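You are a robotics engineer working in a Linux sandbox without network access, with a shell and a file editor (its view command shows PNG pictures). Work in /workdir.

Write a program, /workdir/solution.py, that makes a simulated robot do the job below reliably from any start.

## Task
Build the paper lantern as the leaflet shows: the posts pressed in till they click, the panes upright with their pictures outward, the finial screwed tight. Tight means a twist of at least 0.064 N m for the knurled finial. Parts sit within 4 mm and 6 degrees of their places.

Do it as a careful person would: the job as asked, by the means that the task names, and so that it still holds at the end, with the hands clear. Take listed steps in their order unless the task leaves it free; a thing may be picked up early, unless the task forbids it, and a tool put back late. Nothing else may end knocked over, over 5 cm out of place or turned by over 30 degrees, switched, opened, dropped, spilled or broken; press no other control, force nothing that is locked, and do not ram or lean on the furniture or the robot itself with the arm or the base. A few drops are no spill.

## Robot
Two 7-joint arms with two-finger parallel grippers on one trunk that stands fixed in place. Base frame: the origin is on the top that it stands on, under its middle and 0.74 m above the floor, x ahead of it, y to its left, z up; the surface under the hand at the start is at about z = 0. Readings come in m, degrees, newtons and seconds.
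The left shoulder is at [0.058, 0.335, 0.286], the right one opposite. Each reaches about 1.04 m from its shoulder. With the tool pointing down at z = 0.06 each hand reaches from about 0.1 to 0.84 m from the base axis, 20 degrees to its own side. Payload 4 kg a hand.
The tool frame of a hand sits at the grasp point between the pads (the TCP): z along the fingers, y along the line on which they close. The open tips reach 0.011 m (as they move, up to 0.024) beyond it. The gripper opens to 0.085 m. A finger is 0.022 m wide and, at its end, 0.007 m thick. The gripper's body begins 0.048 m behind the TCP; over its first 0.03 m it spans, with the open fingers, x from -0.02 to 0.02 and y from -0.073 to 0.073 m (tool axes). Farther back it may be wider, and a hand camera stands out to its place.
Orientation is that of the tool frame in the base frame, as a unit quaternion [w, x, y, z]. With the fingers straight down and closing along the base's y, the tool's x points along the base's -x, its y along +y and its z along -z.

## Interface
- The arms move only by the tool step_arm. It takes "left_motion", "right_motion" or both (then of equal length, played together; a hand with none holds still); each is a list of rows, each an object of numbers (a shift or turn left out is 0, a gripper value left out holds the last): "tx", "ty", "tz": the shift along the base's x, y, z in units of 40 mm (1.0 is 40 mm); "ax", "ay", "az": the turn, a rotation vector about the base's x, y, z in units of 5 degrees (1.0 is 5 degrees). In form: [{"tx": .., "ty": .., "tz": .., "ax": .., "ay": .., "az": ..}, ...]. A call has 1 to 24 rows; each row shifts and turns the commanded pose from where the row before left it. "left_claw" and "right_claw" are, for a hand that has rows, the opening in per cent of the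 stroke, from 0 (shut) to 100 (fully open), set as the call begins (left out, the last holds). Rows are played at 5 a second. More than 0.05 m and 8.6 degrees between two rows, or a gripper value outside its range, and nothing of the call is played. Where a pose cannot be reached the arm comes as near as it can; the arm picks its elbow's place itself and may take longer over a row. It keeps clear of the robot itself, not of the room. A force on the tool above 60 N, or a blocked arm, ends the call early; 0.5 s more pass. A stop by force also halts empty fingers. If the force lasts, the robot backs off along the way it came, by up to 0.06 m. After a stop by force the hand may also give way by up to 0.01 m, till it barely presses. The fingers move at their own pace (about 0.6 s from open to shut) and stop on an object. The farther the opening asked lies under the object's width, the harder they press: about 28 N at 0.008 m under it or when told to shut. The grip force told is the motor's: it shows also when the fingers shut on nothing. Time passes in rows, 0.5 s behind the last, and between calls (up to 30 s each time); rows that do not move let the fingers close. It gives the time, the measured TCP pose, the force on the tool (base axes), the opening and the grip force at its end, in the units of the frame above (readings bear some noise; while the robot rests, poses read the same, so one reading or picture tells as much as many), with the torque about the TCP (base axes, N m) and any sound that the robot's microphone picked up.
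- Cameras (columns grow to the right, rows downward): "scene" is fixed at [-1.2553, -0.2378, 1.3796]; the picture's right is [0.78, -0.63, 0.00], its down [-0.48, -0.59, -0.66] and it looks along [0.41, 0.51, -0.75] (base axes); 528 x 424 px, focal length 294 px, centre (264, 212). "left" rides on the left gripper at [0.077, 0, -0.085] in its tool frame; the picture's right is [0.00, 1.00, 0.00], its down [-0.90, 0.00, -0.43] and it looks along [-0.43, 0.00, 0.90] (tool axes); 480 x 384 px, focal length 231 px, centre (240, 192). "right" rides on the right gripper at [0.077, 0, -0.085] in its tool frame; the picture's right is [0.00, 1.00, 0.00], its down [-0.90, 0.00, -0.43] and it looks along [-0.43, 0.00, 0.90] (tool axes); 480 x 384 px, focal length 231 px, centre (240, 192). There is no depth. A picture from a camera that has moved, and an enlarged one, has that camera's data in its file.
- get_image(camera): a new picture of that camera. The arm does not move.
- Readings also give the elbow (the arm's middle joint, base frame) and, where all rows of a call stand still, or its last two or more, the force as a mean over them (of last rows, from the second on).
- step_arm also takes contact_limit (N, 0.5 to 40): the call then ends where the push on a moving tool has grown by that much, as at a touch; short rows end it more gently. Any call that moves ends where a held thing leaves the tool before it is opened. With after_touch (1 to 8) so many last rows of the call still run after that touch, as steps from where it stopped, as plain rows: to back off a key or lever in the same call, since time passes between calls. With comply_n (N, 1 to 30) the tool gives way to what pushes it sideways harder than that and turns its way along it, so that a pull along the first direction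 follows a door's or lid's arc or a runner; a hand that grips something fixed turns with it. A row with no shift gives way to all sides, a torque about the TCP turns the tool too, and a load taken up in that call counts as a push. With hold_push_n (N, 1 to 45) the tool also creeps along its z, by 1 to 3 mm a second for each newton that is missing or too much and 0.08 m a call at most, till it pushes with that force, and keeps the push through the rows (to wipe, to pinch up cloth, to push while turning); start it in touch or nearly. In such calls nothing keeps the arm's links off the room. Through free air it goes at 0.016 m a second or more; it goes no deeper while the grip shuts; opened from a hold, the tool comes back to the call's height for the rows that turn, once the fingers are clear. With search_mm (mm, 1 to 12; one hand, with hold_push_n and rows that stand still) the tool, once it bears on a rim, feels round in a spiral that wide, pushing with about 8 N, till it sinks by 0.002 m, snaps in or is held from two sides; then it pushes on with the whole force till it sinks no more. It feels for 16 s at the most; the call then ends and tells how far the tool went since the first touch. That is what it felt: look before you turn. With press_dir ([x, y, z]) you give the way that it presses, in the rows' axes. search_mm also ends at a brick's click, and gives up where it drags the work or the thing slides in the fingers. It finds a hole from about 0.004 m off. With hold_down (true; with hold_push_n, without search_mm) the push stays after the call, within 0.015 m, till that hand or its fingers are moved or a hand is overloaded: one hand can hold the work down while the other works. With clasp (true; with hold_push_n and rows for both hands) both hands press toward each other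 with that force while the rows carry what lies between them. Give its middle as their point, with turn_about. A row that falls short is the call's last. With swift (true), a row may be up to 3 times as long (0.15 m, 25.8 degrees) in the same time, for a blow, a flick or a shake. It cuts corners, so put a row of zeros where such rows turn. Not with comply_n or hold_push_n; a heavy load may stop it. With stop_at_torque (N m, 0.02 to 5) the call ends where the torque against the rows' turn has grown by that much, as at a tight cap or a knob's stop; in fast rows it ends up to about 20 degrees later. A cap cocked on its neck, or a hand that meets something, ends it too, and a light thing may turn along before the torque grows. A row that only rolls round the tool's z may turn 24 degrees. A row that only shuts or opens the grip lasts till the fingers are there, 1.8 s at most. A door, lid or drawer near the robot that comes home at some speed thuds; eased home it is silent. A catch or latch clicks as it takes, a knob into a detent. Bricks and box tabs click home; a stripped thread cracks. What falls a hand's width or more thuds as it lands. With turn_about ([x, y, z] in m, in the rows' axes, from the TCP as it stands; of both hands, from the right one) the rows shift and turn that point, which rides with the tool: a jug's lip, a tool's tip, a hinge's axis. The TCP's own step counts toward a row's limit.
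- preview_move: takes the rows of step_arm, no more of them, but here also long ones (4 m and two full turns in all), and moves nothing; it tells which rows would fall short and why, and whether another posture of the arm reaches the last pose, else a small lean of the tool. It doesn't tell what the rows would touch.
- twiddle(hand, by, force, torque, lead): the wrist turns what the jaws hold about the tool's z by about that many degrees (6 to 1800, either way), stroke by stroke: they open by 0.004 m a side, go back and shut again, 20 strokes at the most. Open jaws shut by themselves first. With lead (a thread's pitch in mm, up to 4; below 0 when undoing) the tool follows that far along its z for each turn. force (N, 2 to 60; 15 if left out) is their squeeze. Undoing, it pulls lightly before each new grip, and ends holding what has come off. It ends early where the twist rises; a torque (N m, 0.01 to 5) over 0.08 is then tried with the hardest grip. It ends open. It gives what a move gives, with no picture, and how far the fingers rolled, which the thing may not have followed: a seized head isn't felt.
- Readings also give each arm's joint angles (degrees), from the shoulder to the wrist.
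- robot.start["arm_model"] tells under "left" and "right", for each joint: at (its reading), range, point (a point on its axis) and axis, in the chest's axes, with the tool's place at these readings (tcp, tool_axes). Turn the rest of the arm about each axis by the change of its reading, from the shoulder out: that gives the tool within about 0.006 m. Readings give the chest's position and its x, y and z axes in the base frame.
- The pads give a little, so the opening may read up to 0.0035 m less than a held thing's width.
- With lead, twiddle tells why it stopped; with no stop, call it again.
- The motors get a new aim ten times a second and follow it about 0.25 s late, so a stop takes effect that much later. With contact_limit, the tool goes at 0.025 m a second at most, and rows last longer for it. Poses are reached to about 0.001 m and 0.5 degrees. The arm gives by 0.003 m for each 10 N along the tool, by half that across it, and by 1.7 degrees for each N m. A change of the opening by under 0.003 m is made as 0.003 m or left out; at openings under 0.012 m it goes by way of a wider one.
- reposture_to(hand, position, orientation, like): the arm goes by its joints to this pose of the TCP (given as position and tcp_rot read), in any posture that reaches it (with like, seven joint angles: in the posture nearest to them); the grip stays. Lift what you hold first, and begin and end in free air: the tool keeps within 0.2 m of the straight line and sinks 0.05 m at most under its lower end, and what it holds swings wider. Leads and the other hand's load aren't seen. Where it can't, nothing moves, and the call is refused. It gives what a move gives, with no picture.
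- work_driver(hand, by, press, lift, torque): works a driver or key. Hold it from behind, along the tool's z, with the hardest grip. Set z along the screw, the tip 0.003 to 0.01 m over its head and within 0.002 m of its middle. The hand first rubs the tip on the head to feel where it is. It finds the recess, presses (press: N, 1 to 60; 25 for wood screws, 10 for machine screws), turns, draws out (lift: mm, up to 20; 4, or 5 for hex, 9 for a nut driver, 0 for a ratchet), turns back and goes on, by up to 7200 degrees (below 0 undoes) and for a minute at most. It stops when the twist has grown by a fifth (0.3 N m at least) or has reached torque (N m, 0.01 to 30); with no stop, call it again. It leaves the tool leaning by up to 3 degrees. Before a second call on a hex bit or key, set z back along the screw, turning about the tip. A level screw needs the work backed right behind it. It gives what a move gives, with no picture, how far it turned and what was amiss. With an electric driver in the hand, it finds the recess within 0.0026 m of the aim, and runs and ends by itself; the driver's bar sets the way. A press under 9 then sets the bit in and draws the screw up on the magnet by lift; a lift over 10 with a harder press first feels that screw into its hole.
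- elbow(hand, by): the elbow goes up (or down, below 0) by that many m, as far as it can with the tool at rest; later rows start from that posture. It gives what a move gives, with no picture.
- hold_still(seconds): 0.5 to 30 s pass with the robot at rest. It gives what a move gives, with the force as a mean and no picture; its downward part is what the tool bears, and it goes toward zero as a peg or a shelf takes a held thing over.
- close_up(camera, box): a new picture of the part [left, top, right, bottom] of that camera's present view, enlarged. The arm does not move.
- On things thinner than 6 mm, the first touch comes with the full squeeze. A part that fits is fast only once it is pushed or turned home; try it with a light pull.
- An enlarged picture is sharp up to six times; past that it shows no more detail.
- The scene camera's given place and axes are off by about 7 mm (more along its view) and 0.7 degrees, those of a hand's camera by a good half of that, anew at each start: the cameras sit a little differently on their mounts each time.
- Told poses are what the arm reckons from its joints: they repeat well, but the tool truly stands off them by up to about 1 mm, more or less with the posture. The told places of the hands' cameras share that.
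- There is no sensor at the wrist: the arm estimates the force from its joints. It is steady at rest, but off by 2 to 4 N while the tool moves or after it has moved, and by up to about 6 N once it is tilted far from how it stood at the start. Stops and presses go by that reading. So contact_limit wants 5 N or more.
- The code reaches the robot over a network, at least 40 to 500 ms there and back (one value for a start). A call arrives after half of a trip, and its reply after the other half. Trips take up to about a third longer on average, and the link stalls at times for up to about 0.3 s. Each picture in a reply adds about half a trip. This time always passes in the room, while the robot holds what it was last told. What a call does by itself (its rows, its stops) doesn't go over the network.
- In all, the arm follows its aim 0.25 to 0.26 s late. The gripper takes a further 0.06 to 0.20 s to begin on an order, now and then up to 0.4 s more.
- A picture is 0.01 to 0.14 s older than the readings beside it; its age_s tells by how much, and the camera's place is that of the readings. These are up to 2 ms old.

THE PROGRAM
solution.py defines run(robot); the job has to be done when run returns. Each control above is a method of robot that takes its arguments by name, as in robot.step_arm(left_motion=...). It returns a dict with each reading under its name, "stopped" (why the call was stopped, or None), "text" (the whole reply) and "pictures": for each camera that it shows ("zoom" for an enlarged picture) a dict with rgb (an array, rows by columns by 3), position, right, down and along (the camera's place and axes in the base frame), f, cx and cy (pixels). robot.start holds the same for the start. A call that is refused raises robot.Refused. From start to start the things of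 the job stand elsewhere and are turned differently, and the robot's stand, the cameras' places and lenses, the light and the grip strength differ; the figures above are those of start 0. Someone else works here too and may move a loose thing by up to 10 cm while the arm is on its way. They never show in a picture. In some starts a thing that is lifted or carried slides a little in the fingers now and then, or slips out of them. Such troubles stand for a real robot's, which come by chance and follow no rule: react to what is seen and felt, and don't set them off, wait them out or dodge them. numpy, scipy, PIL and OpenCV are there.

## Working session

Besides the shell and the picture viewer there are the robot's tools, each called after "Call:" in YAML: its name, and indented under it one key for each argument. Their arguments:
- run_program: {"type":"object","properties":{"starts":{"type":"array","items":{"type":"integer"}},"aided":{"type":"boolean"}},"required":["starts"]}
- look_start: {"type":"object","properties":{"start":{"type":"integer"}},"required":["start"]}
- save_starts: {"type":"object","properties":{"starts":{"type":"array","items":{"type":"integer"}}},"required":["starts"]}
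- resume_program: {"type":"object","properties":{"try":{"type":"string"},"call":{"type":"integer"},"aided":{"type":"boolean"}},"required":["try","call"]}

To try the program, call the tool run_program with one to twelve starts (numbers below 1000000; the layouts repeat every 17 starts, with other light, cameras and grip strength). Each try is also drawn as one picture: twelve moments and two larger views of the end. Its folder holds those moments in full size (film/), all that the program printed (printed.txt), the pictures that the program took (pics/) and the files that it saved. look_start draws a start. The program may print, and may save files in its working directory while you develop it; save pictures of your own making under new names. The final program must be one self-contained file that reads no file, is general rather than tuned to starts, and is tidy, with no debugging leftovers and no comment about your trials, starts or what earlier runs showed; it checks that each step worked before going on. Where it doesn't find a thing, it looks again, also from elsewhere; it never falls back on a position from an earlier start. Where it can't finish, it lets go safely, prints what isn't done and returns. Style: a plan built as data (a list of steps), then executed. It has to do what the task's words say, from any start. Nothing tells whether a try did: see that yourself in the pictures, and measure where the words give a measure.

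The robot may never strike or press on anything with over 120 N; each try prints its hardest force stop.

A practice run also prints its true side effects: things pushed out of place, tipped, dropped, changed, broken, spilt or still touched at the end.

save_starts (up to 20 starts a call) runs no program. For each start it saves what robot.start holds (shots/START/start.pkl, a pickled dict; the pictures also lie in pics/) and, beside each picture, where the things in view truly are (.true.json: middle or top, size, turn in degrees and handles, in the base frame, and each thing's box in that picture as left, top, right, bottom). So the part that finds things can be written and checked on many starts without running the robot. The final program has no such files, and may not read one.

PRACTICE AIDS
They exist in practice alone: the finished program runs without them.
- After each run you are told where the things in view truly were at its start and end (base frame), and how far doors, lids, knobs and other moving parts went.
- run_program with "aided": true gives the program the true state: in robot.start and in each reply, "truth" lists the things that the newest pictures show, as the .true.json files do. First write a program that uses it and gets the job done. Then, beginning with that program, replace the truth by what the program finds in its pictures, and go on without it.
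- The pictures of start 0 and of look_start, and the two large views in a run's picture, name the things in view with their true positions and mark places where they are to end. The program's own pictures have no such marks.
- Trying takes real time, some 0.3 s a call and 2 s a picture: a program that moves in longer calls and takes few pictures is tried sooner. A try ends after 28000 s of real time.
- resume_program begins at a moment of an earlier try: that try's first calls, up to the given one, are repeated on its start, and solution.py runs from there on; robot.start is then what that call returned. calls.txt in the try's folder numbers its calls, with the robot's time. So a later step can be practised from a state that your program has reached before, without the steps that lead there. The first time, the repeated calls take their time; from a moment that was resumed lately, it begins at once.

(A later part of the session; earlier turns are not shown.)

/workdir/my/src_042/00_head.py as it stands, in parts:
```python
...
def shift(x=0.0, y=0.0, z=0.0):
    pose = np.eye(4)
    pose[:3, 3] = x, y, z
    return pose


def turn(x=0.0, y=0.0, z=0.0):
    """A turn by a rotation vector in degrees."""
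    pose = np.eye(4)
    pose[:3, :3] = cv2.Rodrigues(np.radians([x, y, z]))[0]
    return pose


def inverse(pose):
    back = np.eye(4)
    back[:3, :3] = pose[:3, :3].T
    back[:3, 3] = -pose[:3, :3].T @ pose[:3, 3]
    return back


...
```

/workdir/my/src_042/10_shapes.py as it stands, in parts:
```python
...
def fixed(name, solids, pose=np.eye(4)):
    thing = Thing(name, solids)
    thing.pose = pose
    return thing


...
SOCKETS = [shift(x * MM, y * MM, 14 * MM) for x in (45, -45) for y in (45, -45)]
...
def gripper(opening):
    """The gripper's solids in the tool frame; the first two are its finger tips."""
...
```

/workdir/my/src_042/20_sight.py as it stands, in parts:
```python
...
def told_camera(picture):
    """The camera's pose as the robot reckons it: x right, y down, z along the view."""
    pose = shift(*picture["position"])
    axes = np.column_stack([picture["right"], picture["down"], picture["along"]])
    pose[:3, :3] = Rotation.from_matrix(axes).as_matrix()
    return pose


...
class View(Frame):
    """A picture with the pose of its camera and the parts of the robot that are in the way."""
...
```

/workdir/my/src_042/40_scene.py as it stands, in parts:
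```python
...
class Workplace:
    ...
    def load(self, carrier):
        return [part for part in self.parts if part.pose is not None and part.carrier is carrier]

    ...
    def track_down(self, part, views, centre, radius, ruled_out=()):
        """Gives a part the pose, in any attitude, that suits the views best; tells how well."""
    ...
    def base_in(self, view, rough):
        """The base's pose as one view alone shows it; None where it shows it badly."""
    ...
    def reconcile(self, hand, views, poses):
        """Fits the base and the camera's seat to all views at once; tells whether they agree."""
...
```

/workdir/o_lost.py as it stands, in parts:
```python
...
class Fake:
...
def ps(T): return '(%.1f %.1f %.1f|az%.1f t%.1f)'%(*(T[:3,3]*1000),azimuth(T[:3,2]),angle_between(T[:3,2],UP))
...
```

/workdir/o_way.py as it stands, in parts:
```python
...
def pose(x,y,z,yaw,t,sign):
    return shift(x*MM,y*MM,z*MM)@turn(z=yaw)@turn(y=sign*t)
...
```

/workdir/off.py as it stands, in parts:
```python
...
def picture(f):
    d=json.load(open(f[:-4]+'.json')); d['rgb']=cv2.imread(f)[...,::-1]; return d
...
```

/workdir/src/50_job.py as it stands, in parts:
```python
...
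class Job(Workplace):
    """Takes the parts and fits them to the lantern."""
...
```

View /workdir/my/sheet.png

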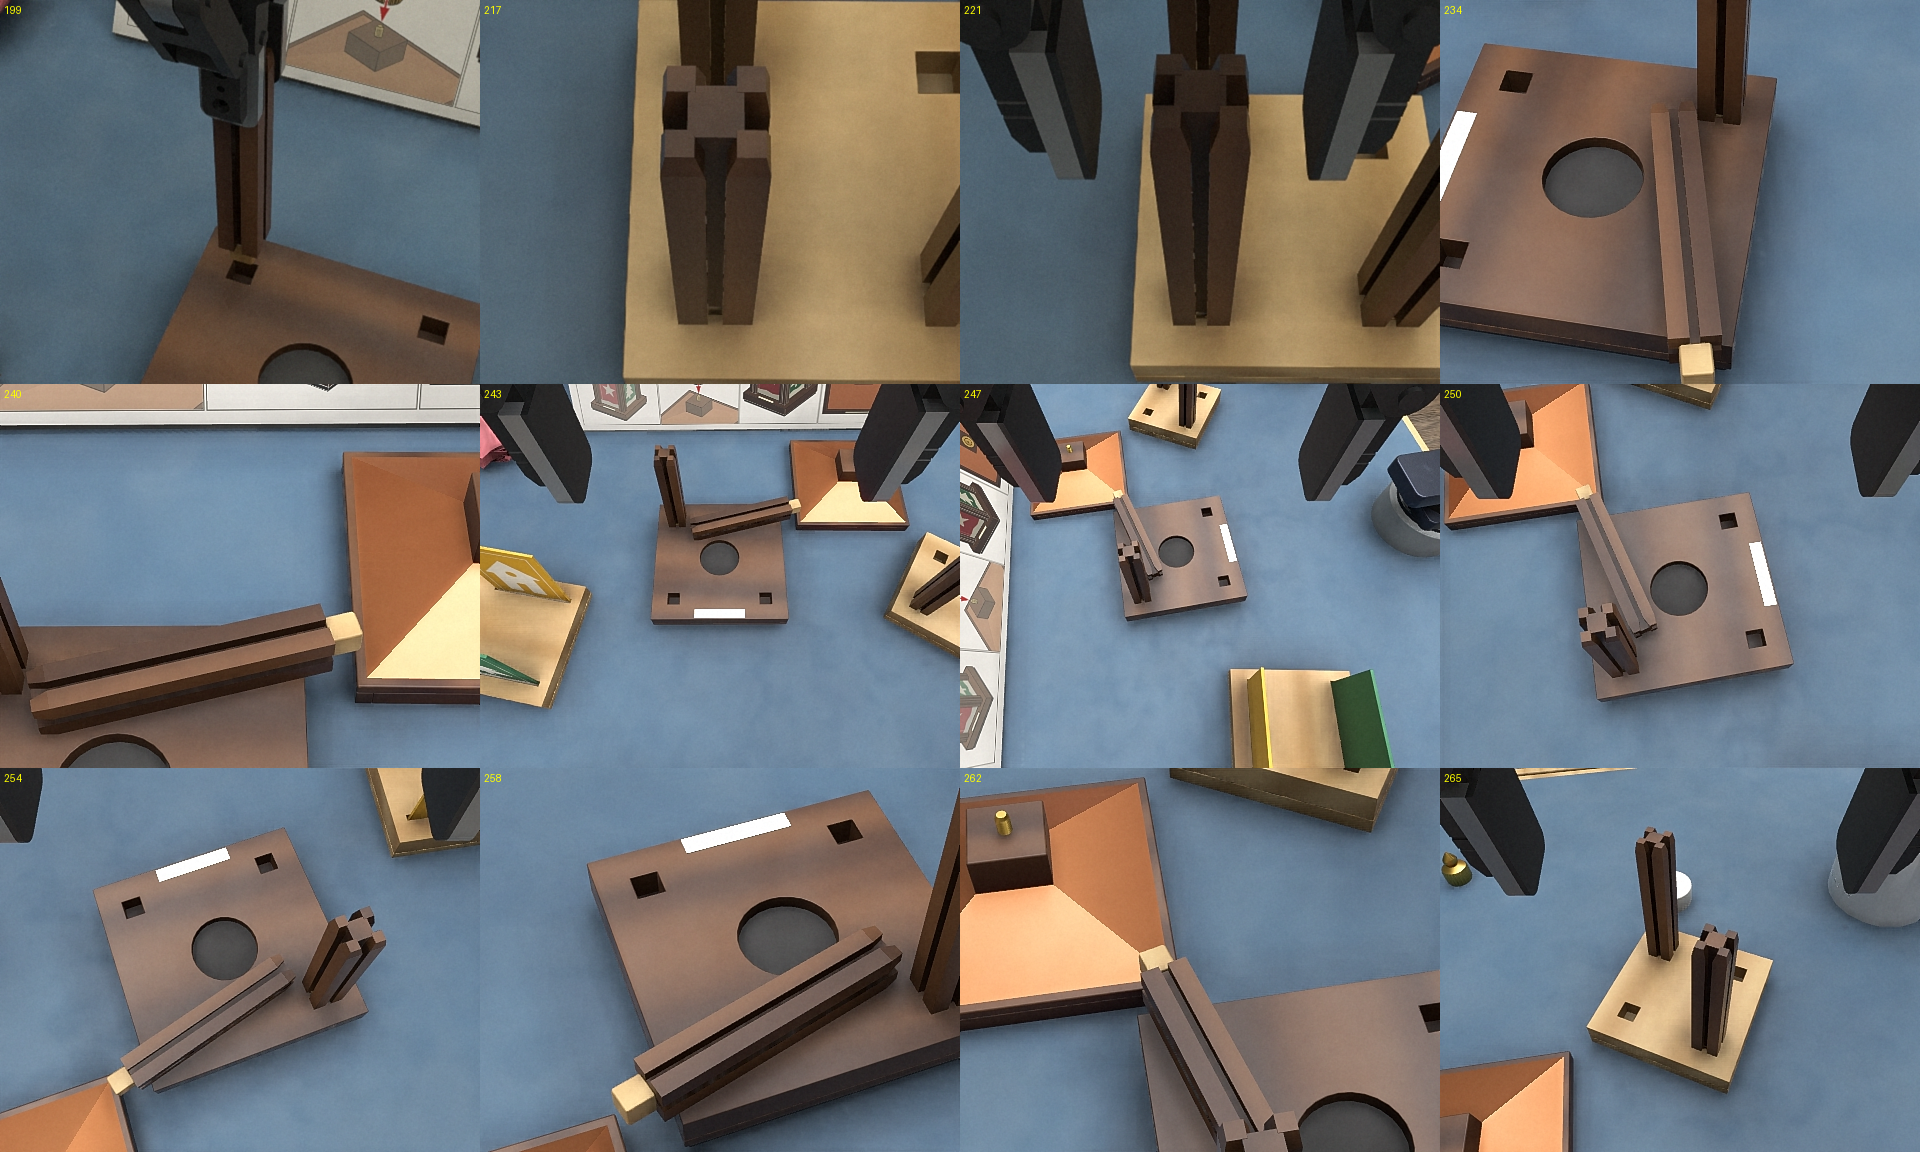

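```bash
cd /workdir && sed -n 1,249p src/20_sight.py; sed -n 358,445p src/20_sight.py; sed -n 486,529p src/20_sight.py
```

```text
# ---------------------------------------------------------------- pictures

# Ranges of hue (degrees; red is 0, yellow -75), saturation and lightness (logarithmic; the
# table's lightness is 0), after the table's own colour has corrected the camera's cast.
PAINTS = {
    "table": ((125, 160), (0.15, 0.36), (-0.8, 0.5)),
    "brown": ((-50, -8), (0.09, 0.5), (-1.8, 0.45)),
    "dark wood": ((-60, 0), (0.06, 0.8), (-3.0, 0.25)),
    "light wood": ((-88, -49), (0.18, 0.6), (-0.7, 0.9)),
    "orange": ((-60, -28), (0.38, 1.1), (-1.0, 0.7)),
    "wood": ((-85, -5), (0.08, 1.1), (-3.0, 0.9)),
    "brass": ((-105, -58), (0.16, 2.5), (-3.0, 0.9)),
    "yellow": ((-95, -60), (0.52, 2.5), (-1.5, 0.9)),
    "red": ((-22, 16), (0.42, 2.0), (-1.6, 0.3)),
    "green": ((-175, -112), (0.18, 1.5), (-1.7, 0.4)),
    "blue": ((88, 124), (0.27, 1.5), (-1.7, 0.2)),
    "white": ((-360, 360), (-1, 0.13), (0.22, 2.0)),
    "paper": ((-360, 360), (-1, 0.15), (-0.45, 2.0)),
}
PANE_PAINTS = {"house": "yellow", "moon": "blue", "tree": "green", "star": "red"}
TABLE_CHROMA = np.array([-0.19, 0.14])
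CLIPPED = 249


def told_camera(picture):
    """The camera's pose as the robot reckons it: x right, y down, z along the view."""
    pose = shift(*picture["position"])
    axes = np.column_stack([picture["right"], picture["down"], picture["along"]])
    pose[:3, :3] = Rotation.from_matrix(axes).as_matrix()
    return pose


def tint(rgb, expected):
    """Red and blue against green, and lightness, all as logarithms.

    An overexposed channel is taken to be as bright as suits the expected red and blue.
    """
    logs, ideal = np.log(rgb + 8.0), np.array([expected[0], 0.0, expected[1]], np.float32)
    clipped = rgb > CLIPPED
    clipped &= ~clipped.all(axis=-1, keepdims=True)
    logs = np.where(clipped, (logs - ideal).max(axis=-1, keepdims=True) + ideal, logs)
    red, green, blue = np.moveaxis(logs, -1, 0)
    return np.stack([red - green, blue - green, (red + green + blue) / 3], axis=-1)


def within(value, limits, softness):
    return expit((value - limits[0]) / softness) * expit((limits[1] - value) / softness)


class View(Frame):
    """A picture with the pose of its camera and the parts of the robot that are in the way."""

    def __init__(self, picture, lens, robot_parts, table_tint=None):
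        super().__init__(told_camera(picture))
        self.lens, self.robot_parts = lens, robot_parts
        self.rgb = picture["rgb"].astype(np.float32)
        self.size = np.array(self.rgb.shape[1::-1])
        self.focal = picture["f"]
        self.centre = np.array([picture["cx"], picture["cy"]]) - 0.5
        self.table_tint = self.gauge_table(table_tint)
        self.maps = {}

    @property
    def camera(self):
        return self.world @ self.lens.pose

    @property
    def eye(self):
        return self.camera[:3, 3]

    def project(self, points):
        """The pixels and the depths of points."""
        local = apply(inverse(self.camera), points)
        depth = np.maximum(local[..., 2], 1e-3)
        return local[..., :2] / depth[..., None] * self.focal + self.centre, depth

    def rays(self, pixels):
        """The directions of pixels, each of depth 1."""
        flat = (pixels - self.centre) / self.focal
        return np.concatenate([flat, np.ones_like(flat[..., :1])], axis=-1) @ self.camera[:3, :3].T

    def coarse_rays(self, step=4):
        return self.rays(np.dstack(np.meshgrid(*(np.arange(step / 2, n, step) for n in self.size))))

    def shows(self, pixels, border=0):
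        return ((pixels >= border) & (pixels <= self.size - 1 - border)).all(axis=-1)

    def gauge_table(self, known):
        """The table's tint: at first the commonest bluish one nearby, later its lightness anew."""
        tints = tint(cv2.blur(self.rgb, (3, 3))[2::4, 2::4], TABLE_CHROMA).reshape(-1, 3)
        if known is None:
            rays = self.coarse_rays().reshape(-1, 3)
            ground = self.eye + rays * self.eye[2] / np.maximum(-rays[:, 2:], 1e-6)
            ours = np.linalg.norm(ground - WORK_CENTRE, axis=1) < 0.42
            bluish = tints[ours & (tints[:, 2] > 3.6) & (tints[:, 1] > tints[:, 0] + 0.05)]
            counts, *edges = np.histogram2d(bluish[:, 0], bluish[:, 1], 60, [[-0.6, 0.6]] * 2)
            peak = np.unravel_index(cv2.GaussianBlur(counts, (3, 3), 0).argmax(), counts.shape)
            chroma = [edges[0][peak[0]] + 0.01, edges[1][peak[1]] + 0.01]
            known = np.array([*chroma, np.median(bluish[:, 2])])
        alike = tints[(np.abs(tints - known) < [0.05, 0.05, 0.6]).all(axis=1)]
        if len(alike) < 0.08 * len(tints):
            return known
        return np.array([*known[:2], np.percentile(alike[:, 2], 60)])

    def likeness(self, rgb, paint):
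        """From 0 to 1, how well colours match a paint."""
        hues, saturations, lights = PAINTS[paint]
        cast, hue = self.table_tint - [*TABLE_CHROMA, 0], math.radians(np.mean(hues))
        typical = np.clip(1.7 * saturations[0], 0, None) * np.array([math.cos(hue), math.sin(hue)])
        red, blue, light = np.moveaxis(tint(rgb, typical + cast[:2]) - cast, -1, 0)
        match = (within(np.degrees(np.arctan2(blue, red)), hues, 2.5)
                 * within(np.hypot(red, blue), saturations, 0.018) * within(light, lights, 0.05))
        glaring = self.table_tint[2] > math.log(170)
        if paint in ("white", "paper") or (paint == "light wood" and glaring):
            match = np.maximum(match, expit((rgb.min(axis=-1) - 232) / 4))
        return match

    def map(self, paint):
        if paint not in self.maps:
            smooth = cv2.GaussianBlur(self.rgb, (0, 0), 0.6)
            self.maps[paint] = self.likeness(smooth, paint).astype(np.float32)
        return self.maps[paint]

    def depth_map(self, things):
        """How far the view is free of the robot and the things, at a quarter of the size."""
        if "robot" not in self.maps:
            rays = self.coarse_rays()
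            self.maps["robot"] = np.min([p.entry(self.eye, rays) for p in self.robot_parts], axis=0)
        depths = [thing.entry(self.eye, self.coarse_rays()) for thing in things]
        nearest = np.min(depths + [self.maps["robot"]], axis=0)
        return cv2.erode(np.minimum(nearest, 9.0).astype(np.float32), np.ones((2, 2), np.uint8))


def sample(image, pixels):
    """The image between its pixels; pixels is a table of (column, row) pairs."""
    return cv2.remap(image, pixels.astype(np.float32), None, cv2.INTER_LINEAR,
                     borderMode=cv2.BORDER_REPLICATE)


def evidence(views, depths, paint, points):
    """How much a table of points shows the paint in the views, and whether any view sees them."""
    total, seen = np.zeros(points.shape[:-1]), np.zeros(points.shape[:-1])
    for view, free in zip(views, depths):
        pixels, depth = view.project(points)
        visible = view.shows(pixels) & (sample(free, (pixels - 2) / 4) > depth - 4 * MM)
        total += visible * sample(view.map(paint), pixels)
        seen += visible
    return total / np.maximum(seen, 1), np.minimum(seen, 1)


def coverage(view, points, paint, others):
    """The share of the visible points that show a paint, and the share that is visible.

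    Without a paint, those points count that stand out as much paler than the rest.
    """
    pixels, depth = view.project(points)
    visible = view.shows(pixels)
    for thing in view.robot_parts + list(others):
        visible &= thing.entry(view.eye, view.rays(pixels)) > depth - 1 * MM
    if not visible.any():
        return 0.0, 0.0
    if paint:
        return sample(view.map(paint), pixels[None, visible]).mean(), visible.mean()
    paleness = sample(view.rgb, pixels[None, visible]).min(axis=-1)
    return np.mean(paleness > 1.6 * np.percentile(paleness, 20) + 15), visible.mean()


def face_shares(thing, paint, views, others):
    """For each view the coverage of a thing's upper middle, and a weight signed by the side."""
    grid = itertools.product([0], np.linspace(-0.7, 0.7, 9), np.linspace(0.35, 0.9, 9))
    points = apply(thing.world, np.array(list(grid)) * thing.corners.max(0))
    others = [other for other in others if other is not thing]
    shares, visible = np.transpose([coverage(view, points, paint, others) for view in views])
    frontal = np.array([unit(view.eye - thing.middle) @ thing.world[:3, 0] for view in views])
    return shares, visible * (frontal ** 3 if thing.paint in PANE_PAINTS.values() else 1.0)


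def search(views, thing, rest, centre, radius, others):
    """The best place, by colour, for a thing that rests in a given way; and its score up to 1.

    The thing is cut into a few level slices. Within a slice the views should agree on its
    paint, and around it on another one, best on the table's.
    """
    body = [solid for solid in thing.solids if solid.paint == thing.paint]
    corners = apply(rest, np.vstack([solid.corners for solid in body]))
    span = np.linalg.norm(corners[:, :2], axis=1).max()
    step = float(np.clip(span / 22, 2 * MM, 8 * MM))

    def plane(half):
        count = math.ceil(half / step)
        return np.dstack(np.meshgrid(*[np.arange(-count, count + 1) * step] * 2, [0.0]))

    grid, patch = plane(radius + span) + centre * [1, 1, 0], plane(span + 5 * step)

    def cut(z, yaw):
        local = apply(inverse(turn(z=yaw) @ rest), patch + z * UP)
        return np.float32(np.min([solid.distance(local) for solid in body], axis=0) < 0.3 * step)

    low, high = corners[:, 2].min(), corners[:, 2].max()
    areas = {z: cut(z, 10).sum() for z in low + (high - low) * np.array([0.1, 0.5, 0.9])}
    depths = [view.depth_map(others) for view in views]
    bare = 0.6 if apply(rest, thing.corners)[:, 2].min() < 3 * MM else 0.0
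    slices = {}
    for z in (z for z in areas if areas[z] > 0.8 * max(areas.values())):
        paint, seen = evidence(views, depths, thing.paint, grid + z * UP)
        table, _ = evidence(views, depths, "table", grid + z * UP)
        not_table = bare * (0.7 + 0.3 * seen - table) ** 2
        slices[z] = np.float32(paint ** 2), np.float32(np.maximum(paint ** 2, not_table))
    near = np.linalg.norm(grid[..., :2] - centre[:2], axis=-1) <= radius
    period = thing.period if rest[2, 2] > 0.9 else 360.0
    best = (None, -1.0)
    for yaw in np.arange(0, period, np.clip(math.degrees(1.5 * step / span), 3, 15)):
        score = 0.0
        for z, (inner, outer) in slices.items():
            inside = cut(z, yaw)
            away = cv2.distanceTransform(np.uint8(1 - inside), cv2.DIST_L2, 3)
            around = np.float32((away > 1.5) & (away < 4.5))
            score = (score + cv2.filter2D(inner, -1, inside / inside.sum())
                     - cv2.filter2D(outer, -1, around / around.sum()))
        score = np.where(near, score / len(slices), -1.0)
        peak = np.unravel_index(score.argmax(), score.shape)
        if score[peak] > best[1]:
            best = shift(*grid[peak]) @ turn(z=yaw) @ rest, float(score[peak])
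    return best


def novelty(view, things):
    """From 0 to 1, how unlike each pixel is to the rest of the surface that it should show."""
    rays = view.coarse_rays(3)
    depth = view.eye[2] / np.maximum(-rays[..., 2], 1e-6)
    surfaces = np.zeros(depth.shape, np.float32)
    solids = [placed(solid, thing.world)
              for thing in things for solid in thing.solids + thing.marks]
    for index, solid in enumerate(solids, 1):
        entry = solid.entry(view.eye, rays)
        nearer = entry < depth
        depth[nearer] = entry[nearer]
        top = view.eye[2] + entry[nearer] * rays[nearer, 2] > solid.corners[:, 2].max() - 0.1 * MM
        surfaces[nearer] = 2 * index + top
    surfaces = cv2.resize(surfaces, tuple(view.size), interpolation=cv2.INTER_NEAREST)
    tints = tint(cv2.GaussianBlur(view.rgb, (0, 0), 0.6), (0.0, 0.0))
    result = 1 - view.map("table")
    for surface in np.unique(surfaces[surfaces > 0]):
        colours = tints[surfaces == surface]
        away = (colours - np.median(colours, axis=0)) / [0.2, 0.25, 0.6]
        result[surfaces == surface] = 1 - np.exp(-(away ** 2).sum(axis=1))
    return result


class Outline:
    """Points on a thing's outline in one view, and the edges that the picture has near them."""

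    def __init__(self, view, thing, others, reach):
        self.view, self.thing = view, thing
        self.points, self.normals, paints = self.trace(others)
        self.count = len(self.points)
        if not self.count:
            return
        self.pixels, depth = view.project(apply(thing.world, self.points))
        self.scale = view.focal / np.median(depth)
        self.stride = max(1.0, reach * self.scale / 30)
        self.half = math.ceil(reach * self.scale / self.stride) + 2
        self.strength, self.offsets = self.scan(paints)

    def trace(self, others):
        """Visible points along the outline, with their outward directions in the picture."""
        view, pose = self.view, self.thing.world
        found = []
        for solid in self.thing.solids + self.thing.marks:
            ends = solid.outline(apply(inverse(pose), view.eye))
            pixels, depth = view.project(apply(pose, ends))
            run = pixels[:, 1] - pixels[:, 0]
            lengths = np.linalg.norm(run, axis=1) * (depth.min(axis=1) > 0.02)
            spacing = max(2.5, min(lengths.sum(), 1500) / 130)
            along = np.arange(spacing / 2, lengths.sum(), spacing)
            edge = np.searchsorted(np.cumsum(lengths), along)
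            share = 1 - (np.cumsum(lengths)[edge] - along) / lengths[edge]
            points = ends[edge, 0] + share[:, None] * (ends[edge, 1] - ends[edge, 0])
            normals = unit(run[edge, ::-1] * [1, -1])
            inward = view.project(apply(pose, solid.corners.mean(0)))[0] - pixels[edge, 0]
            normals *= -np.sign((normals * inward).sum(axis=1, keepdims=True))
            found.append((points, normals, np.full(len(points), solid.paint or "")))
        points, normals, paints = map(np.concatenate, zip(*found))
        pixels, depth = view.project(apply(pose, points))
        keep = view.shows(pixels, 4)
        beside = view.rays(pixels + normals * (0.4 * MM * view.focal / depth)[:, None])
        for other in view.robot_parts + others + [self.thing]:
            keep &= other.entry(view.eye, beside) > depth - 1.5 * MM
        for solid in self.thing.solids:
            behind = solid.entry(apply(inverse(pose), view.eye), beside @ pose[:3, :3]) < np.inf
            keep &= ~(behind & (paints == solid.paint))
        return points[keep], normals[keep], paints[keep]

    def scan(self, paints):
        """Strength and exact offset of the edges across each point, step by step."""
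        steps = np.arange(-self.half - 4, self.half + 5) * self.stride
        line = self.pixels[:, None] + steps[:, None] * self.normals[:, None]
        aside = self.normals[:, None, ::-1] * [1, -1]
        image = cv2.GaussianBlur(self.view.rgb, (0, 0), 0.55 * self.stride)
        colours = np.mean([sample(image, line + k * aside) for k in (-1, 0, 1)], axis=0)
        slope = np.linalg.norm(colours[:, 2:] - colours[:, :-2], axis=-1)
        before, slope, after = slope[:, 2:-4], slope[:, 3:-3], slope[:, 4:-2]
        contrast = slope / (colours[:, 4:-4].mean(axis=-1) + 40)
        crest = slope >= np.maximum(before, after)
        strength = contrast ** 2 / (contrast ** 2 + 0.12 ** 2) * crest
        for paint in set(paints) - {""}:
            like = self.view.likeness(colours[paints == paint], paint)
            inner = np.maximum(like[:, 1:-7], like[:, 2:-6])
            outer = np.minimum(like[:, 7:-1], like[:, 8:])
            strength[paints == paint] *= (0.25 + 0.75 * inner) * (1 - 0.55 * outer)
        strength[paints == ""] *= 0.7
        strength *= self.view.shows(line[:, 4:-4], 2)
        bend = np.maximum(2 * slope - before - after, 1e-6)
        return strength, steps[4:-4] + self.stride * np.clip((after - before) / bend / 2, -0.5, 0.5)

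    def motion(self):
        """How far each point has moved outward since it was traced, in pixels."""
        pixels, _ = self.view.project(apply(self.thing.world, self.points))
        return ((pixels - self.pixels) * self.normals).sum(axis=1)

    def gain(self, motions, slack):
        """The edge strength that each of several motions would come to lie on."""
        width = math.hypot(0.8, slack * self.scale / self.stride)
        kernel = np.exp(-0.5 * (np.arange(-12, 13) / width) ** 2)
        table = np.max([k * np.roll(np.pad(self.strength, ((0, 0), (12, 12))), i - 12, axis=1)
                        for i, k in enumerate(kernel)], axis=0)
        index = np.rint(motions / self.stride).astype(int) + self.half + 12
        return table[np.arange(self.count), index.clip(0, table.shape[1] - 1)].sum(axis=1)

    def match(self, slack):
        """For each point the way to its edge, in pixels, and the trust in that edge."""
        misses = self.offsets - self.motion()[:, None]
        trust = self.strength * np.exp(-0.5 * (misses / math.hypot(0.8, slack * self.scale)) ** 2)
        best = np.arange(self.count), trust.argmax(axis=1)
        return misses[best], trust[best]


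        steps = np.vstack([np.zeros(6), chance.normal(0, width, (count, 6))])
        tries = best + steps * (unknown.spread > 0)
        gains = sum(o.gain(o.motion() + tries @ slope.T, slack) for o, slope in movers)
        doubt = weight * ((tries + unknown.value / unknown.roam) ** 2).sum(axis=1)
        best = tries[(gains - doubt).argmax()]
    unknown.set(unknown.value + best * unknown.roam)


def fit(views, things, unknowns, others=(), reach=6 * MM, slack=0.8 * MM):
    """Adjusts the unknowns until the things' outlines lie on the edges in the views.

    Gives for each thing the share of its visible outline that found an edge.
    """
    def trace(span):
        everything = list(dict.fromkeys([*things, *others]))
        found = [Outline(view, thing, [t for t in everything if t is not thing], span)
                 for view in views for thing in things]
        return [outline for outline in found if outline.count >= 4]

    outlines = trace(reach)
    for unknown in unknowns if outlines else ():
        scatter(outlines, unknown, slack)
    for slacks in ((1.5 * slack, slack), (slack, slack / 2, slack / 3)):
        outlines = trace(4 * slack)
        if not outlines:
            break
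        slopes = np.hstack([unknown.slopes(outlines) for unknown in unknowns])
        noise = [max(1.0, o.count / 16) * (0.1 + (0.15 * MM * o.scale) ** 2) for o in outlines]
        variance = np.repeat(noise, [o.count for o in outlines])
        for now in slacks:
            misses, trust = map(np.concatenate, zip(*(outline.match(now) for outline in outlines)))
            weighted = slopes.T * trust / variance
            values = np.concatenate([unknown.value for unknown in unknowns])
            stiffness = weighted @ slopes + np.eye(len(values))
            values = values + np.linalg.solve(stiffness, weighted @ misses - values)
            for unknown, value in zip(unknowns, values.reshape(-1, 6)):
                unknown.set(value)
    support = {}
    for thing in things:
        trust = np.concatenate([[]] + [o.match(slack / 2)[1] for o in outlines if o.thing is thing])
        support[thing] = float((trust > 0.2).sum() / (len(trust) + 6))
    return support
```

```bash
cd /workdir && cat o_lost.py off.py; grep -n "def make_post\b" -A 22 src/10_shapes.py; grep -n "def make_base" -A 14 src/10_shapes.py; grep -n "^class Thing" -A 100 src/10_shapes.py | grep -n "def lost_near\|def forget" ; grep -n "def lost_near" -A 8 src/10_shapes.py; grep -n "def forget" -A 8 src/10_shapes.py; cat runs/059_start1042/pics/250_zoom.json; sed -n 440,480p src/40_scene.py
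```

```text
# offline cases of dropped parts
import glob,pickle,numpy as np,cv2,time,sys,re,os,json
exec(''.join(open(f).read() for f in sorted(glob.glob('src/*.py'))))
import off
class Fake:
    class Refused(Exception): pass
    def __init__(s,start): s.start=start
def job_at(name,step):
    job=Job(Fake(pickle.load(open('shots/800/start.pkl','rb'))))
    st=pickle.load(open('runs/%s/state_%02d.pkl'%(name,step),'rb'))
    things=[job.base,job.leaflet,job.post_rack,job.pane_rack,*job.parts]; by={t.name:t for t in things[:4]}
    for i,t in enumerate(things):
        t.pose,c=st['things'][i]; t.carrier=by.get(c)
    return job
def views_of(name,ns):
    r=off.Run(name); out=[]
    for n in ns:
        v=r.view(n); out.append(View(off.picture(r.pic[n]),Frame(v.lens.pose),[fixed('g',gripper(v.opening),v.tool)],v.table_tint))
    return out,r
def sheet(views,thing,others,name='my/a.png'):
    ims=[]
    for v in views:
        im=v.rgb[...,::-1].astype(np.uint8).copy(); o=Outline(v,thing,others,3*MM)
        if o.count:
            for p,w in zip(o.pixels,o.match(.4*MM)[1]):
                x,y=np.rint(p).astype(int); im[y:y+2,x:x+2]=(0,255,0) if w>.2 else (255,0,255)
        ims.append(im)
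    return ims
def ps(T): return '(%.1f %.1f %.1f|az%.1f t%.1f)'%(*(T[:3,3]*1000),azimuth(T[:3,2]),angle_between(T[:3,2],UP))
if __name__=='__main__':
    for name in('023_start156','023_start157','023_start161','023_start162','023_start163'):
        r=off.Run(name); L=open(r.dir+'/log.txt').read().split('\n')
        print(name,[(l.split()[1:5],l.split()[-1]) for l in L if l.startswith('STEP')][-2:],[(n,os.path.basename(f)[4]) for n,f in r.pic.items()][-26:] if name!='023_start161' else [(n,os.path.basename(f)[4]) for n,f in r.pic.items() if 380<n<450])
    for name,ns,pts in(('023_start157',[215],[]),):
        pass
# offline access to the pictures of runs
from dv import *
import json,os,re
def picture(f):
    d=json.load(open(f[:-4]+'.json')); d['rgb']=cv2.imread(f)[...,::-1]; return d
class Run:
    def __init__(s,name):
        s.dir='runs/'+name; s.name=name
        s.state=pickle.load(open(sorted(glob.glob(s.dir+'/state_*.pkl'))[-1],'rb'))
        s.truth=pickle.load(open(s.dir+'/truth.pkl','rb'))
        ns=[int(l.split()[0]) for l in open(s.dir+'/calls.txt') if 'get_image' in l or 'close_up' in l]
        fs=sorted((f for f in glob.glob(s.dir+'/pics/*.png') if not os.path.basename(f).startswith('000')),key=lambda f:int(os.path.basename(f).split('_')[0]))
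        s.pic=dict(zip(ns,fs)); s.w={}; w={'l':(85.,None),'r':(85.,None)}
        for l in open(s.dir+'/log.txt'):
            m=re.match(r'\s+#(\d+) t\S+ \w+ (\w) .* P(\[.*?\]) .* w([-\d.]+)\S* J',l)
            if m: w=dict(w); w[m[2]]=(float(m[4]),np.array(eval(m[3]))*MM); s.w[int(m[1])]=w
    def view(s,n):
        p=picture(s.pic[n]); w=s.w[max(k for k in s.w if k<n)]
        h=int(np.argmin([9 if w[k][1] is None else abs(np.linalg.norm(w[k][1]-p['position'])-.115) for k in 'lr']))
        lens,tint_,mount=s.state['hands'][h]; opening=max(0,w['lr'[h]][0]*MM)
        tool=told_camera(p)@inverse(mount)
        v=View(p,Frame(lens),[fixed('g',gripper(opening),tool)],tint_); v.tool=tool; v.h=h; v.n=n; v.opening=opening; return v
    def at(s,name,n):
        T=s.truth.get(name,{}); k=[k for k in T if k<=n]
        return T[max(k)] if k else []
242:def make_post():
243-    solids = [stack([(12, 9), (110, 9), (118, 7.5)], "dark wood"),
244-              block(5.5, 5.5, (0, 12), "light wood")]
245-    grasps = grasps_of(18, [(0, 98, 14), (0, 98, 5), (0, 98, -2)], SQUARE, range(-30, 31, 15))
246-    holds = [(0, z, depth) for depth in (6, 1) for z in (50, 34, 66, 22)]
247-    passing = grasps_of(18, holds, SQUARE, (-110, -90, -65, 65, 90, 110))
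248-    return Part("post", solids, 90, (90,), grasps, passing)
249-
250-
251-def make_tea_light():
252-    solids = [stack([(0, 19.1), (18.4, 19.1)], "white", 24),
253-              stack([(18.4, 2.2), (26, 4.9), (38, 0.8)], "brass", 12)]
254-    grasps = grasps_of(38, [(0, 13, 5.5)], range(0, 360, 15), ALL_LEANS, clasp=33 * MM)
255-    return Part("tea light", solids, 1, (0, 90, 133), grasps, marks=[disc(18.4, 19.1)])
256-
257-
258-def make_roof():
259-    solids = [stack([(12.7, 58.2), (30.5, 16)], "orange"), block(61.8, 61.8, (0, 12.7), "wood"),
260-              block(15.8, 15.8, (29.5, 48)), stack([(48, 3), (56.5, 3)], "brass", 8)]
261-    return Part("roof", solids, 90, (0,), grasps_of(32, [(0, 41, 7.5), (0, 41, 4)], SQUARE))
262-
263-
264-def make_finial():
235:def make_base():
236-    flat = (26.0, 26.05)
237-    marks = [block((-65.5, -55.5), 25, flat, "white"), disc(26, 20.5)]
238-    marks += [placed(block(6, 6, flat), at_height(socket, 0)) for socket in SOCKETS]
239-    return Thing("base", [block(66, 66, (0, 26), "brown")], marks, period=90)
240-
241-
242-def make_post():
243-    solids = [stack([(12, 9), (110, 9), (118, 7.5)], "dark wood"),
244-              block(5.5, 5.5, (0, 12), "light wood")]
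245-    grasps = grasps_of(18, [(0, 98, 14), (0, 98, 5), (0, 98, -2)], SQUARE, range(-30, 31, 15))
246-    holds = [(0, z, depth) for depth in (6, 1) for z in (50, 34, 66, 22)]
247-    passing = grasps_of(18, holds, SQUARE, (-110, -90, -65, 65, 90, 110))
248-    return Part("post", solids, 90, (90,), grasps, passing)
249-
30:99-    def forget(self):
101:170-    def lost_near(self, place):
170:    def lost_near(self, place):
171-        return (self.pose is None and self.last_seen is not None
172-                and np.linalg.norm((self.last_seen - place[:3, 3])[:2]) < 0.015)
173-
174-    def grounded(self, attitude):
175-        """The part's pose in some attitude, on the table at the origin."""
176-        pose = shift(*-apply(attitude, self.centre)) @ attitude
177-        return raised(pose, -apply(pose, self.corners)[:, 2].min())
178-
99:    def forget(self):
100-        """Gives up the thing's pose; where it was last stays as a hint."""
101-        if self.pose is not None:
102-            self.last_seen, self.pose, self.carrier = self.middle * [1, 1, 0], None, None
103-
104-    def distance(self, points):
105-        local = apply(inverse(self.world), points)
106-        return np.min([solid.distance(local) for solid in self.solids], axis=0)
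107-
{"position": [0.3144, 0.1094, 0.3457], "right": [0.985, -0.1721, 0.0003], "down": [-0.1615, -0.9236, 0.3477], "along": [-0.0595, -0.3426, -0.9376], "f": 482.7, "cx": 240.0, "cy": 198.3, "age_s": 0.091}            raise Trouble("the views of the base do not agree")

    def reconcile(self, hand, views, poses):
        """Fits the base and the camera's seat to all views at once; tells whether they agree."""
        base, lens = self.base, hand.lens
        terms = [np.hstack([np.eye(3, 2), -view.camera[:3, :3]]) for view in views]
        terms = np.vstack(terms + [0.1 * np.eye(5)[2:]])
        places = np.concatenate([pose[:3, 3] for pose in poses] + [np.zeros(3)])
        solution = np.linalg.lstsq(terms, places, rcond=None)[0]
        base.pose = shift(*solution[:2]) @ turn(z=azimuth(poses[0][:3, 0]))
        lens.pose = shift(*solution[2:])
        wobbles = [Unknown(view, VIEW_SPREAD, roam=4) for view in views]
        unknowns = [Unknown(base, (3, 3, 0, 0, 0, 1), roam=0),
                    Unknown(lens, (2, 2, 3, 0.5, 0.5, 0.5), roam=0), *wobbles]
        support = fit(views, [base], unknowns, self.known(base), 8 * MM, 1.2 * MM)[base]
        return support > 0.65 and all(gap(w.frame.pose, w.start)[0] < 2 * MM for w in wobbles)

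    def read_rack(self, parts, rack, slots):
        """Finds which of the parts stands in which slot of their rack, and which way round."""
        views = (rack.pose is not None and self.inspect(rack)) or self.locate(rack)
        flat = rack is self.pane_rack
        dummies = [fixed("slot", parts[0].solids, rack.pose @ slot) for slot in slots]
        if flat:
            hand = self.nearest_hand(rack.middle)
            views += self.tour(hand, dummies, (0.36,), (-25, -10), along=rack.pose[:3, 0])
        free = list(dummies)
        lost = [part for part in parts if part.pose is None]
        for part in self.load(rack) + lost:
            shares = [face_shares(dummy, part.paint, views, dummies) for dummy in free]
            shares = [np.average(share, weights=np.abs(weight) + 1e-6) for share, weight in shares]
            if max(shares, default=0.0) > 0.2:
                slot = free.pop(int(np.argmax(shares)))
                part.pose, part.carrier = inverse(rack.pose) @ slot.pose, rack
            elif part.carrier is rack:
                part.forget()
        standing = self.load(rack)
        spread = (0.6, 1.5, 0.3, 0.3, 3, 0.7) if flat else (0.7, 0.7, 0.3, 0.7, 0.7, 2)
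        unknowns = [Unknown(part, spread) for part in standing]
        support = fit(views, standing, unknowns, self.known(), 8 * MM)
        for pane in standing if flat else ():
            self.read_picture(pane, views)
```

```bash
cd /workdir && sed -n 60,120p devtail.py; ls my | tr '\n' ' '; head -c 1500 o_slips.py; echo; head -c 1500 o_jump.py; cat chk.py | head -40
```

```text
    global fit
    keep=fit; fit=_fit; t0=_time.process_time()
    try: r=_td(self,part,views,centre,radius,*a)
    finally: fit=keep
    _N[0]+=1; ok=part.pose is not None
    _p('   track%03d %s'%(_N[0],_t()),part.name,'%.2f'%r,ok and _ps(part.world),ok and (part.middle*1000).round(),'r%.2f views %d call %d cpu%.1f'%(radius,len(views),self.rig.robot.n,_time.process_time()-t0),'true',[(t['centre'],t.get('tilt')) for k,h in _TR.items() if part.name.split()[-1] in k and part.name.split()[0] in k and 'rack' not in k and h for t in h[max(h)] if t.get('tilt',0)>5])
    cv2.imwrite('fits/%03d.jpg'%_N[0],np.hstack([_draw(v,[part]*ok,self.known()) for v in views[:4]]),[1,92])
    return r
Workplace.track_down=_track
def _noted(name):
    f=getattr(Job,name)
    def g(self,x,*a):
        _p('  >',name,getattr(x,'name',''),_t()); r=f(self,x,*a)
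        if name=='read_picture': _p('   snow doubtful',x.doubtful,_ps(x.world))
        return r
    setattr(Job,name,g)
for _n in('drag_clear','hand_round','present','regroove','stand_aside','lay_aside','fish_out','put_away','read_picture'): _noted(_n)
_search=search
def search(views,thing,rest,centre,radius,others):
    r=_search(views,thing,rest,centre,radius,others); _p('   search',thing.name,_ps(r[0]),'%.2f'%r[1]); return r
_carry=carry_out
def carry_out(job,name,action,*a):
    _J[0]=job; _p('STEP',name,_t(),'call',job.rig.robot.n)
    st={}
    for i,t in enumerate([job.base,job.leaflet,job.post_rack,job.pane_rack,*job.parts]):
        st[i]=(t.pose,None if t.carrier is None else t.carrier.name)
    _pk.dump(dict(things=st,hands=[(h.lens.pose,h.table_tint,h.mount) for h in job.rig.hands],start={k:v for k,v in job.rig.robot.start.items() if k=='arm_model'},call=job.rig.robot.n),open('state_%02d.pkl'%([s[0] for s in _PLAN]+['letting go']).index(name),'wb'))
    return _carry(job,name,action,*a)
_PLAN=list(PLAN)
_cg=Job.grasp_plans
def _choose(self,part,grasps,places):
    t0=_time.process_time()
    for r in _cg(self,part,grasps,places):
        g=r[1].pose
        _p('   grasp',part.name,r[0].name,'pick',_ps(part.world@g),'strain %.2f'%r[0].strain(part.world@g),'place',_ps(r[2]@g),'strain %.2f'%r[0].strain(r[2]@g),'cpu%.1f'%(_time.process_time()-t0)); yield r
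Job.grasp_plans=_choose
_hi=Hand.home_in
def _home(self,goal,point,tol):
    m0=apply(goal,point)-apply(self.pose,point); _hi(self,goal,point,tol)
    _p('   home_in',(m0*1000).round(1),'->',((apply(goal,point)-apply(self.pose,point))*1000).round(1),'ang %.2f'%gap(goal,self.pose)[1])
Hand.home_in=_home
_ch=Terrain.chart
def _chart(self,views,things):
    _ch(self,views,things)
    im=np.dstack([self.bare*160,self.clutter*200+self.bare*90,np.minimum(self.height*800,255)]).astype(np.uint8)
    for t in things+_J[0].rig.stand: im[t.distance(self.grid+.012*UP)<0]=255
    cv2.imwrite('terrain.png',cv2.resize(im.transpose(1,0,2)[::-1,::-1],None,fx=2,fy=2,interpolation=0))
Terrain.chart=_chart
_ti=Trouble.__init__
def _tinit(self,*a): Exception.__init__(self,*a); _p('   TROUBLE',_t(),*a)
Trouble.__init__=_tinit
_run=run
def run(robot):
    try: _run(_Proxy(robot))
    finally:
        _p('END',_t()); _pk.dump(_TR,open('truth.pkl','wb'))
1.txt 2.txt S.pkl a.png b.png d1.py d2.py e1.py e2.py e3.py e4.py e_tidy1.py e_tidy2.py end_041.png end_049.png ex1.py ex2.py final_039.py final_042.py final_047.py final_049.py final_058.py m0.png m1.png m2.png probe_tail.py rank0.pkl rank1.pkl s_f.png s_r.png s_t.png shape_f.pkl shape_r.pkl shape_t.pkl sheet.png src_016 src_017 src_019 src_020 src_024 src_026 src_028 src_031 src_033 src_039 src_042 top.txt tpl.pkl x_bias.py x_drop.py x_fin.py x_fish.py x_hem.py x_short.py import glob,re,pickle,sys
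for f in sorted(glob.glob('runs/0*/log.txt')):
    if int(f[5:8])<int(sys.argv[1]): continue
    L=open(f).read().split('\n')
    for i,l in enumerate(L):
        if 'has left the fingers' in l and not any('DROP' in x for x in L[i-4:i]):
            calls=[x for x in L[:i] if x.lstrip().startswith('#') and ' step ' in x]
            g=max(k for k,x in enumerate(calls) if re.search(r"_claw': (0.0|3\d\.\d|8\d\.\d)\} ",x) and ' n4 ' in x)
            def tp(x): return float(re.search(r' t([\d.]+)',x)[1]),[round(v) for v in eval(re.search(r'P(\[.*?\])',x)[1])]
            h=calls[g].split()[3]; own=[x for x in calls[g:] if x.split()[3]==h]
            print(f[5:-8],l.split('the ')[1][:10],'grasp',tp(calls[g]),'lost +%.1fs'%(tp(calls[-1])[0]-tp(calls[g])[0]),'call',len(own)-1,tp(calls[-1])[1],re.search(r' n\d+',calls[-1])[0],(re.search(r'in row \d+',calls[-1]) or [''])[0])

import re,glob,sys,numpy as np
n=0
for f in sorted(glob.glob('runs/0[12]*_start*/log.txt')):
    if int(f[5:8])<int(sys.argv[1]): continue
    last=None
    for l in open(f):
        m=re.match(r'\s+fit\d+ t\d+ base [\d.]+ \(([-\d.]+) ([-\d.]+)',l)
        if m: last=np.array([float(m[1]),float(m[2])])
        m=re.match(r'\s+meas(\d+) t\d+ (.*?) ([\d.]+) \(.* base \(([-\d.]+) ([-\d.]+)',l)
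        if m and last is not None:
            n+=1; b=np.array([float(m[4]),float(m[5])])
            if np.linalg.norm(b-last)>2.5 and m[2]!='finial': print(f[5:-8],m[1],m[2],m[3],(b-last).round(1))
print(n)
# chk.py RUN : judge the tries of a run from their logged truth
import sys,glob,pickle,numpy as np,re,os
def wrap(a,p=360): return (a+p/2)%p-p/2
for d in sorted(glob.glob('runs/%s_start*'%sys.argv[1])):
    L=open(d+'/log.txt').read(); T=pickle.load(open(d+'/truth.pkl','rb'))
    last=lambda n:T[n][max(T[n])] if n in T else None
    b=last('lantern base'); out=[]
    if b:
        b=b[0]; c=np.array(b['centre']); yaw=b['yaw']
        R=np.array([[np.cos(np.radians(yaw+90)),-np.sin(np.radians(yaw+90)),0],[np.sin(np.radians(yaw+90)),np.cos(np.radians(yaw+90)),0],[0,0,1]])
        for n,p,y in(('star pane',(-.045,0,.078),0),('tree pane',(0,-.045,.078),90),('house pane',(.045,0,.078),180),('moon pane',(0,.045,.078),-90),('battery tea light',(0,0,.039),None),('lantern roof',(0,0,.153),None),('knurled finial',(0,0,.188),None)):
            t=last(n)[0]; e=np.linalg.norm(np.array(t['centre'])-c*[1,1,0]-R@p)
            if e>.003 or t.get('tilt',0)>4 or (y is not None and abs(wrap(t['yaw']-yaw-y))>4): out.append('%s e%.0f y%s t%s'%(n,e*1000,t['yaw'],t.get('tilt')))
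    tr=[l.split(None,2)[2][:60] for l in L.split('\n') if 'TROUBLE' in l and 'no hand can take' not in l]
    print(os.path.basename(d),'L%d'%(int(d.split('start')[1])%17),re.findall(r'END (\S+)',L),'OK' if not out else out,tr[:6])
```

```bash
cd /workdir && cat > o_1042.py <<'EOF'
from o_lost import *
D='runs/059_start1042/pics/'
st=pickle.load(open('shots/800/start.pkl','rb'))
job=Job(Fake(st)); H=job.rig.hands
def V(n,h,opening=.085):
    f=glob.glob(D+'%03d_*.png'%n)[0]; p=off.picture(f); tool=told_camera(p)@inverse(H[h].mount)
    v=View(p,H[h].lens,job.rig.stand+[fixed('g',gripper(opening),tool)],H[h].table_tint); H[h].table_tint=v.table_tint; return v
V(18,0); V(27,1)
job.base.pose=shift(.3,0,0)
for h,ns in((0,(39,43,48,52)),(1,(66,70,77,80))):
    vs=[V(n,h) for n in ns]; found=[(v,job.base_in(v,job.base.pose)) for v in vs]; found=[f for f in found if f[1] is not None]
    ok=job.reconcile(H[h],*zip(*found))
    if __name__=='__main__': print(h,ok,len(found),(H[h].lens.pose[:3,3]*1e3).round(1),ps(job.base.pose))
job.leaflet.pose=pickle.load(open(sorted(glob.glob('runs/050_start1030/state_*.pkl'))[-1],'rb'))['things'][1][0]
job.post_rack.pose=shift(.26,-.237,0)@turn(z=-122); job.pane_rack.pose=shift(.235,.252,0)@turn(z=-11)
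job.roof.pose=shift(.417,-.19,0)
job.posts[0].pose,job.posts[0].carrier=SOCKETS[0],job.base
if __name__=='__main__':
    print(ps(job.posts[0].world))
    post=job.posts[1]
    for ns,h,c,r in(((243,247),0,(.34,-.05,0),.22),((243,247),1,(.34,-.05,0),.22),((250,254),0,(.34,-.05,0),.1),((250,254),1,(.34,-.05,0),.1)):
        vs=[V(n,h) for n in ns]; post.pose=None
        s=job.track_down(post,vs,np.array(c),r); print(ns,h,round(s,2),post.pose is not None and (ps(post.pose),(post.middle*1e3).round()))
EOF
python3 o_1042.py; for n in 234 240 243 247 250 254 258 262 265 269 272 277 280 284 291 295 299 303 310 316 320 325 329; do python3 -c "
import json;d=json.load(open('runs/059_start1042/pics/${n}_zoom.json'));print($n,d['position'],d['along'],d['f'])"; done
```

```text
0 True 4 [-0.4  3.5 -1. ] (299.6 -0.6 0.0|az0.0 t0.0)
1 True 4 [ 1.   3.3 -3.5] (300.1 0.7 0.0|az0.0 t0.0)
(345.1 45.6 14.0|az0.0 t0.0)
(243, 247) 0 0.48 ('(349.3 -99.8 16.0|az93.5 t14.5)', array([348., -85.,  73.]))
(243, 247) 1 0.38 ('(353.3 -105.1 13.3|az79.7 t16.9)', array([356., -88.,  70.]))
(250, 254) 0 0.37 ('(359.8 -149.7 6.3|az79.0 t39.1)', array([ 367., -113.,   52.]))
(250, 254) 1 0.35 ('(353.0 -101.9 -11.5|az12.2 t8.6)', array([ 362., -100.,   47.]))
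234 [0.3802, -0.2169, 0.3132] [-0.103, 0.5716, -0.8141] 925.1
240 [0.1688, -0.0478, 0.3124] [0.5839, 0.0024, -0.8118] 925.1
243 [0.1237, -0.0034, 0.3758] [0.4348, 0.0027, -0.9006] 382.8
247 [0.3251, 0.1746, 0.376] [-0.0708, -0.4268, -0.9016] 346.9
250 [0.3144, 0.1094, 0.3457] [-0.0595, -0.3426, -0.9376] 482.7
254 [0.4026, -0.0318, 0.3461] [-0.3267, 0.1177, -0.9378] 555.1
258 [0.511, -0.0991, 0.3129] [-0.5425, 0.1967, -0.8167] 925.1
262 [0.371, 0.1293, 0.3122] [-0.1006, -0.5748, -0.8121] 925.1
265 [0.2847, -0.0694, 0.2807] [-0.1028, -0.593, -0.7986] 427.0
269 [0.4215, -0.2922, 0.2804] [-0.5756, 0.2047, -0.7917] 482.7
272 [0.5107, -0.0985, 0.3761] [-0.4061, 0.1433, -0.9025] 308.4
277 [0.3695, 0.1298, 0.3757] [-0.0712, -0.425, -0.9024] 346.9
280 [0.3729, -0.0436, 0.253] [-0.0593, -0.3491, -0.9352] 555.1
284 [0.4505, -0.1662, 0.2529] [-0.3317, 0.1213, -0.9356] 740.1
291 [0.2103, -0.1958, 0.215] [0.5722, 0.2077, -0.7934] 740.1
295 [0.2343, -0.0571, 0.2147] [0.4678, -0.3945, -0.791] 793.0
299 [0.4286, -0.0945, 0.2529] [-0.2663, -0.2263, -0.937] 793.0
303 [0.3359, -0.3171, 0.215] [0.1057, 0.5967, -0.7955] 616.8
310 [0.1697, -0.0474, 0.3758] [0.4354, 0.0005, -0.9002] 382.8
316 [0.3186, -0.2157, 0.3758] [0.075, 0.4229, -0.903] 346.9
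320 [0.3855, -0.2572, 0.2145] [0.1091, 0.5992, -0.7932] 693.9
325 [0.2572, -0.0476, 0.2144] [0.5723, -0.2065, -0.7936] 653.0
329 [0.4871, 0.0414, 0.2147] [-0.3031, -0.5292, -0.7925] 740.1
```

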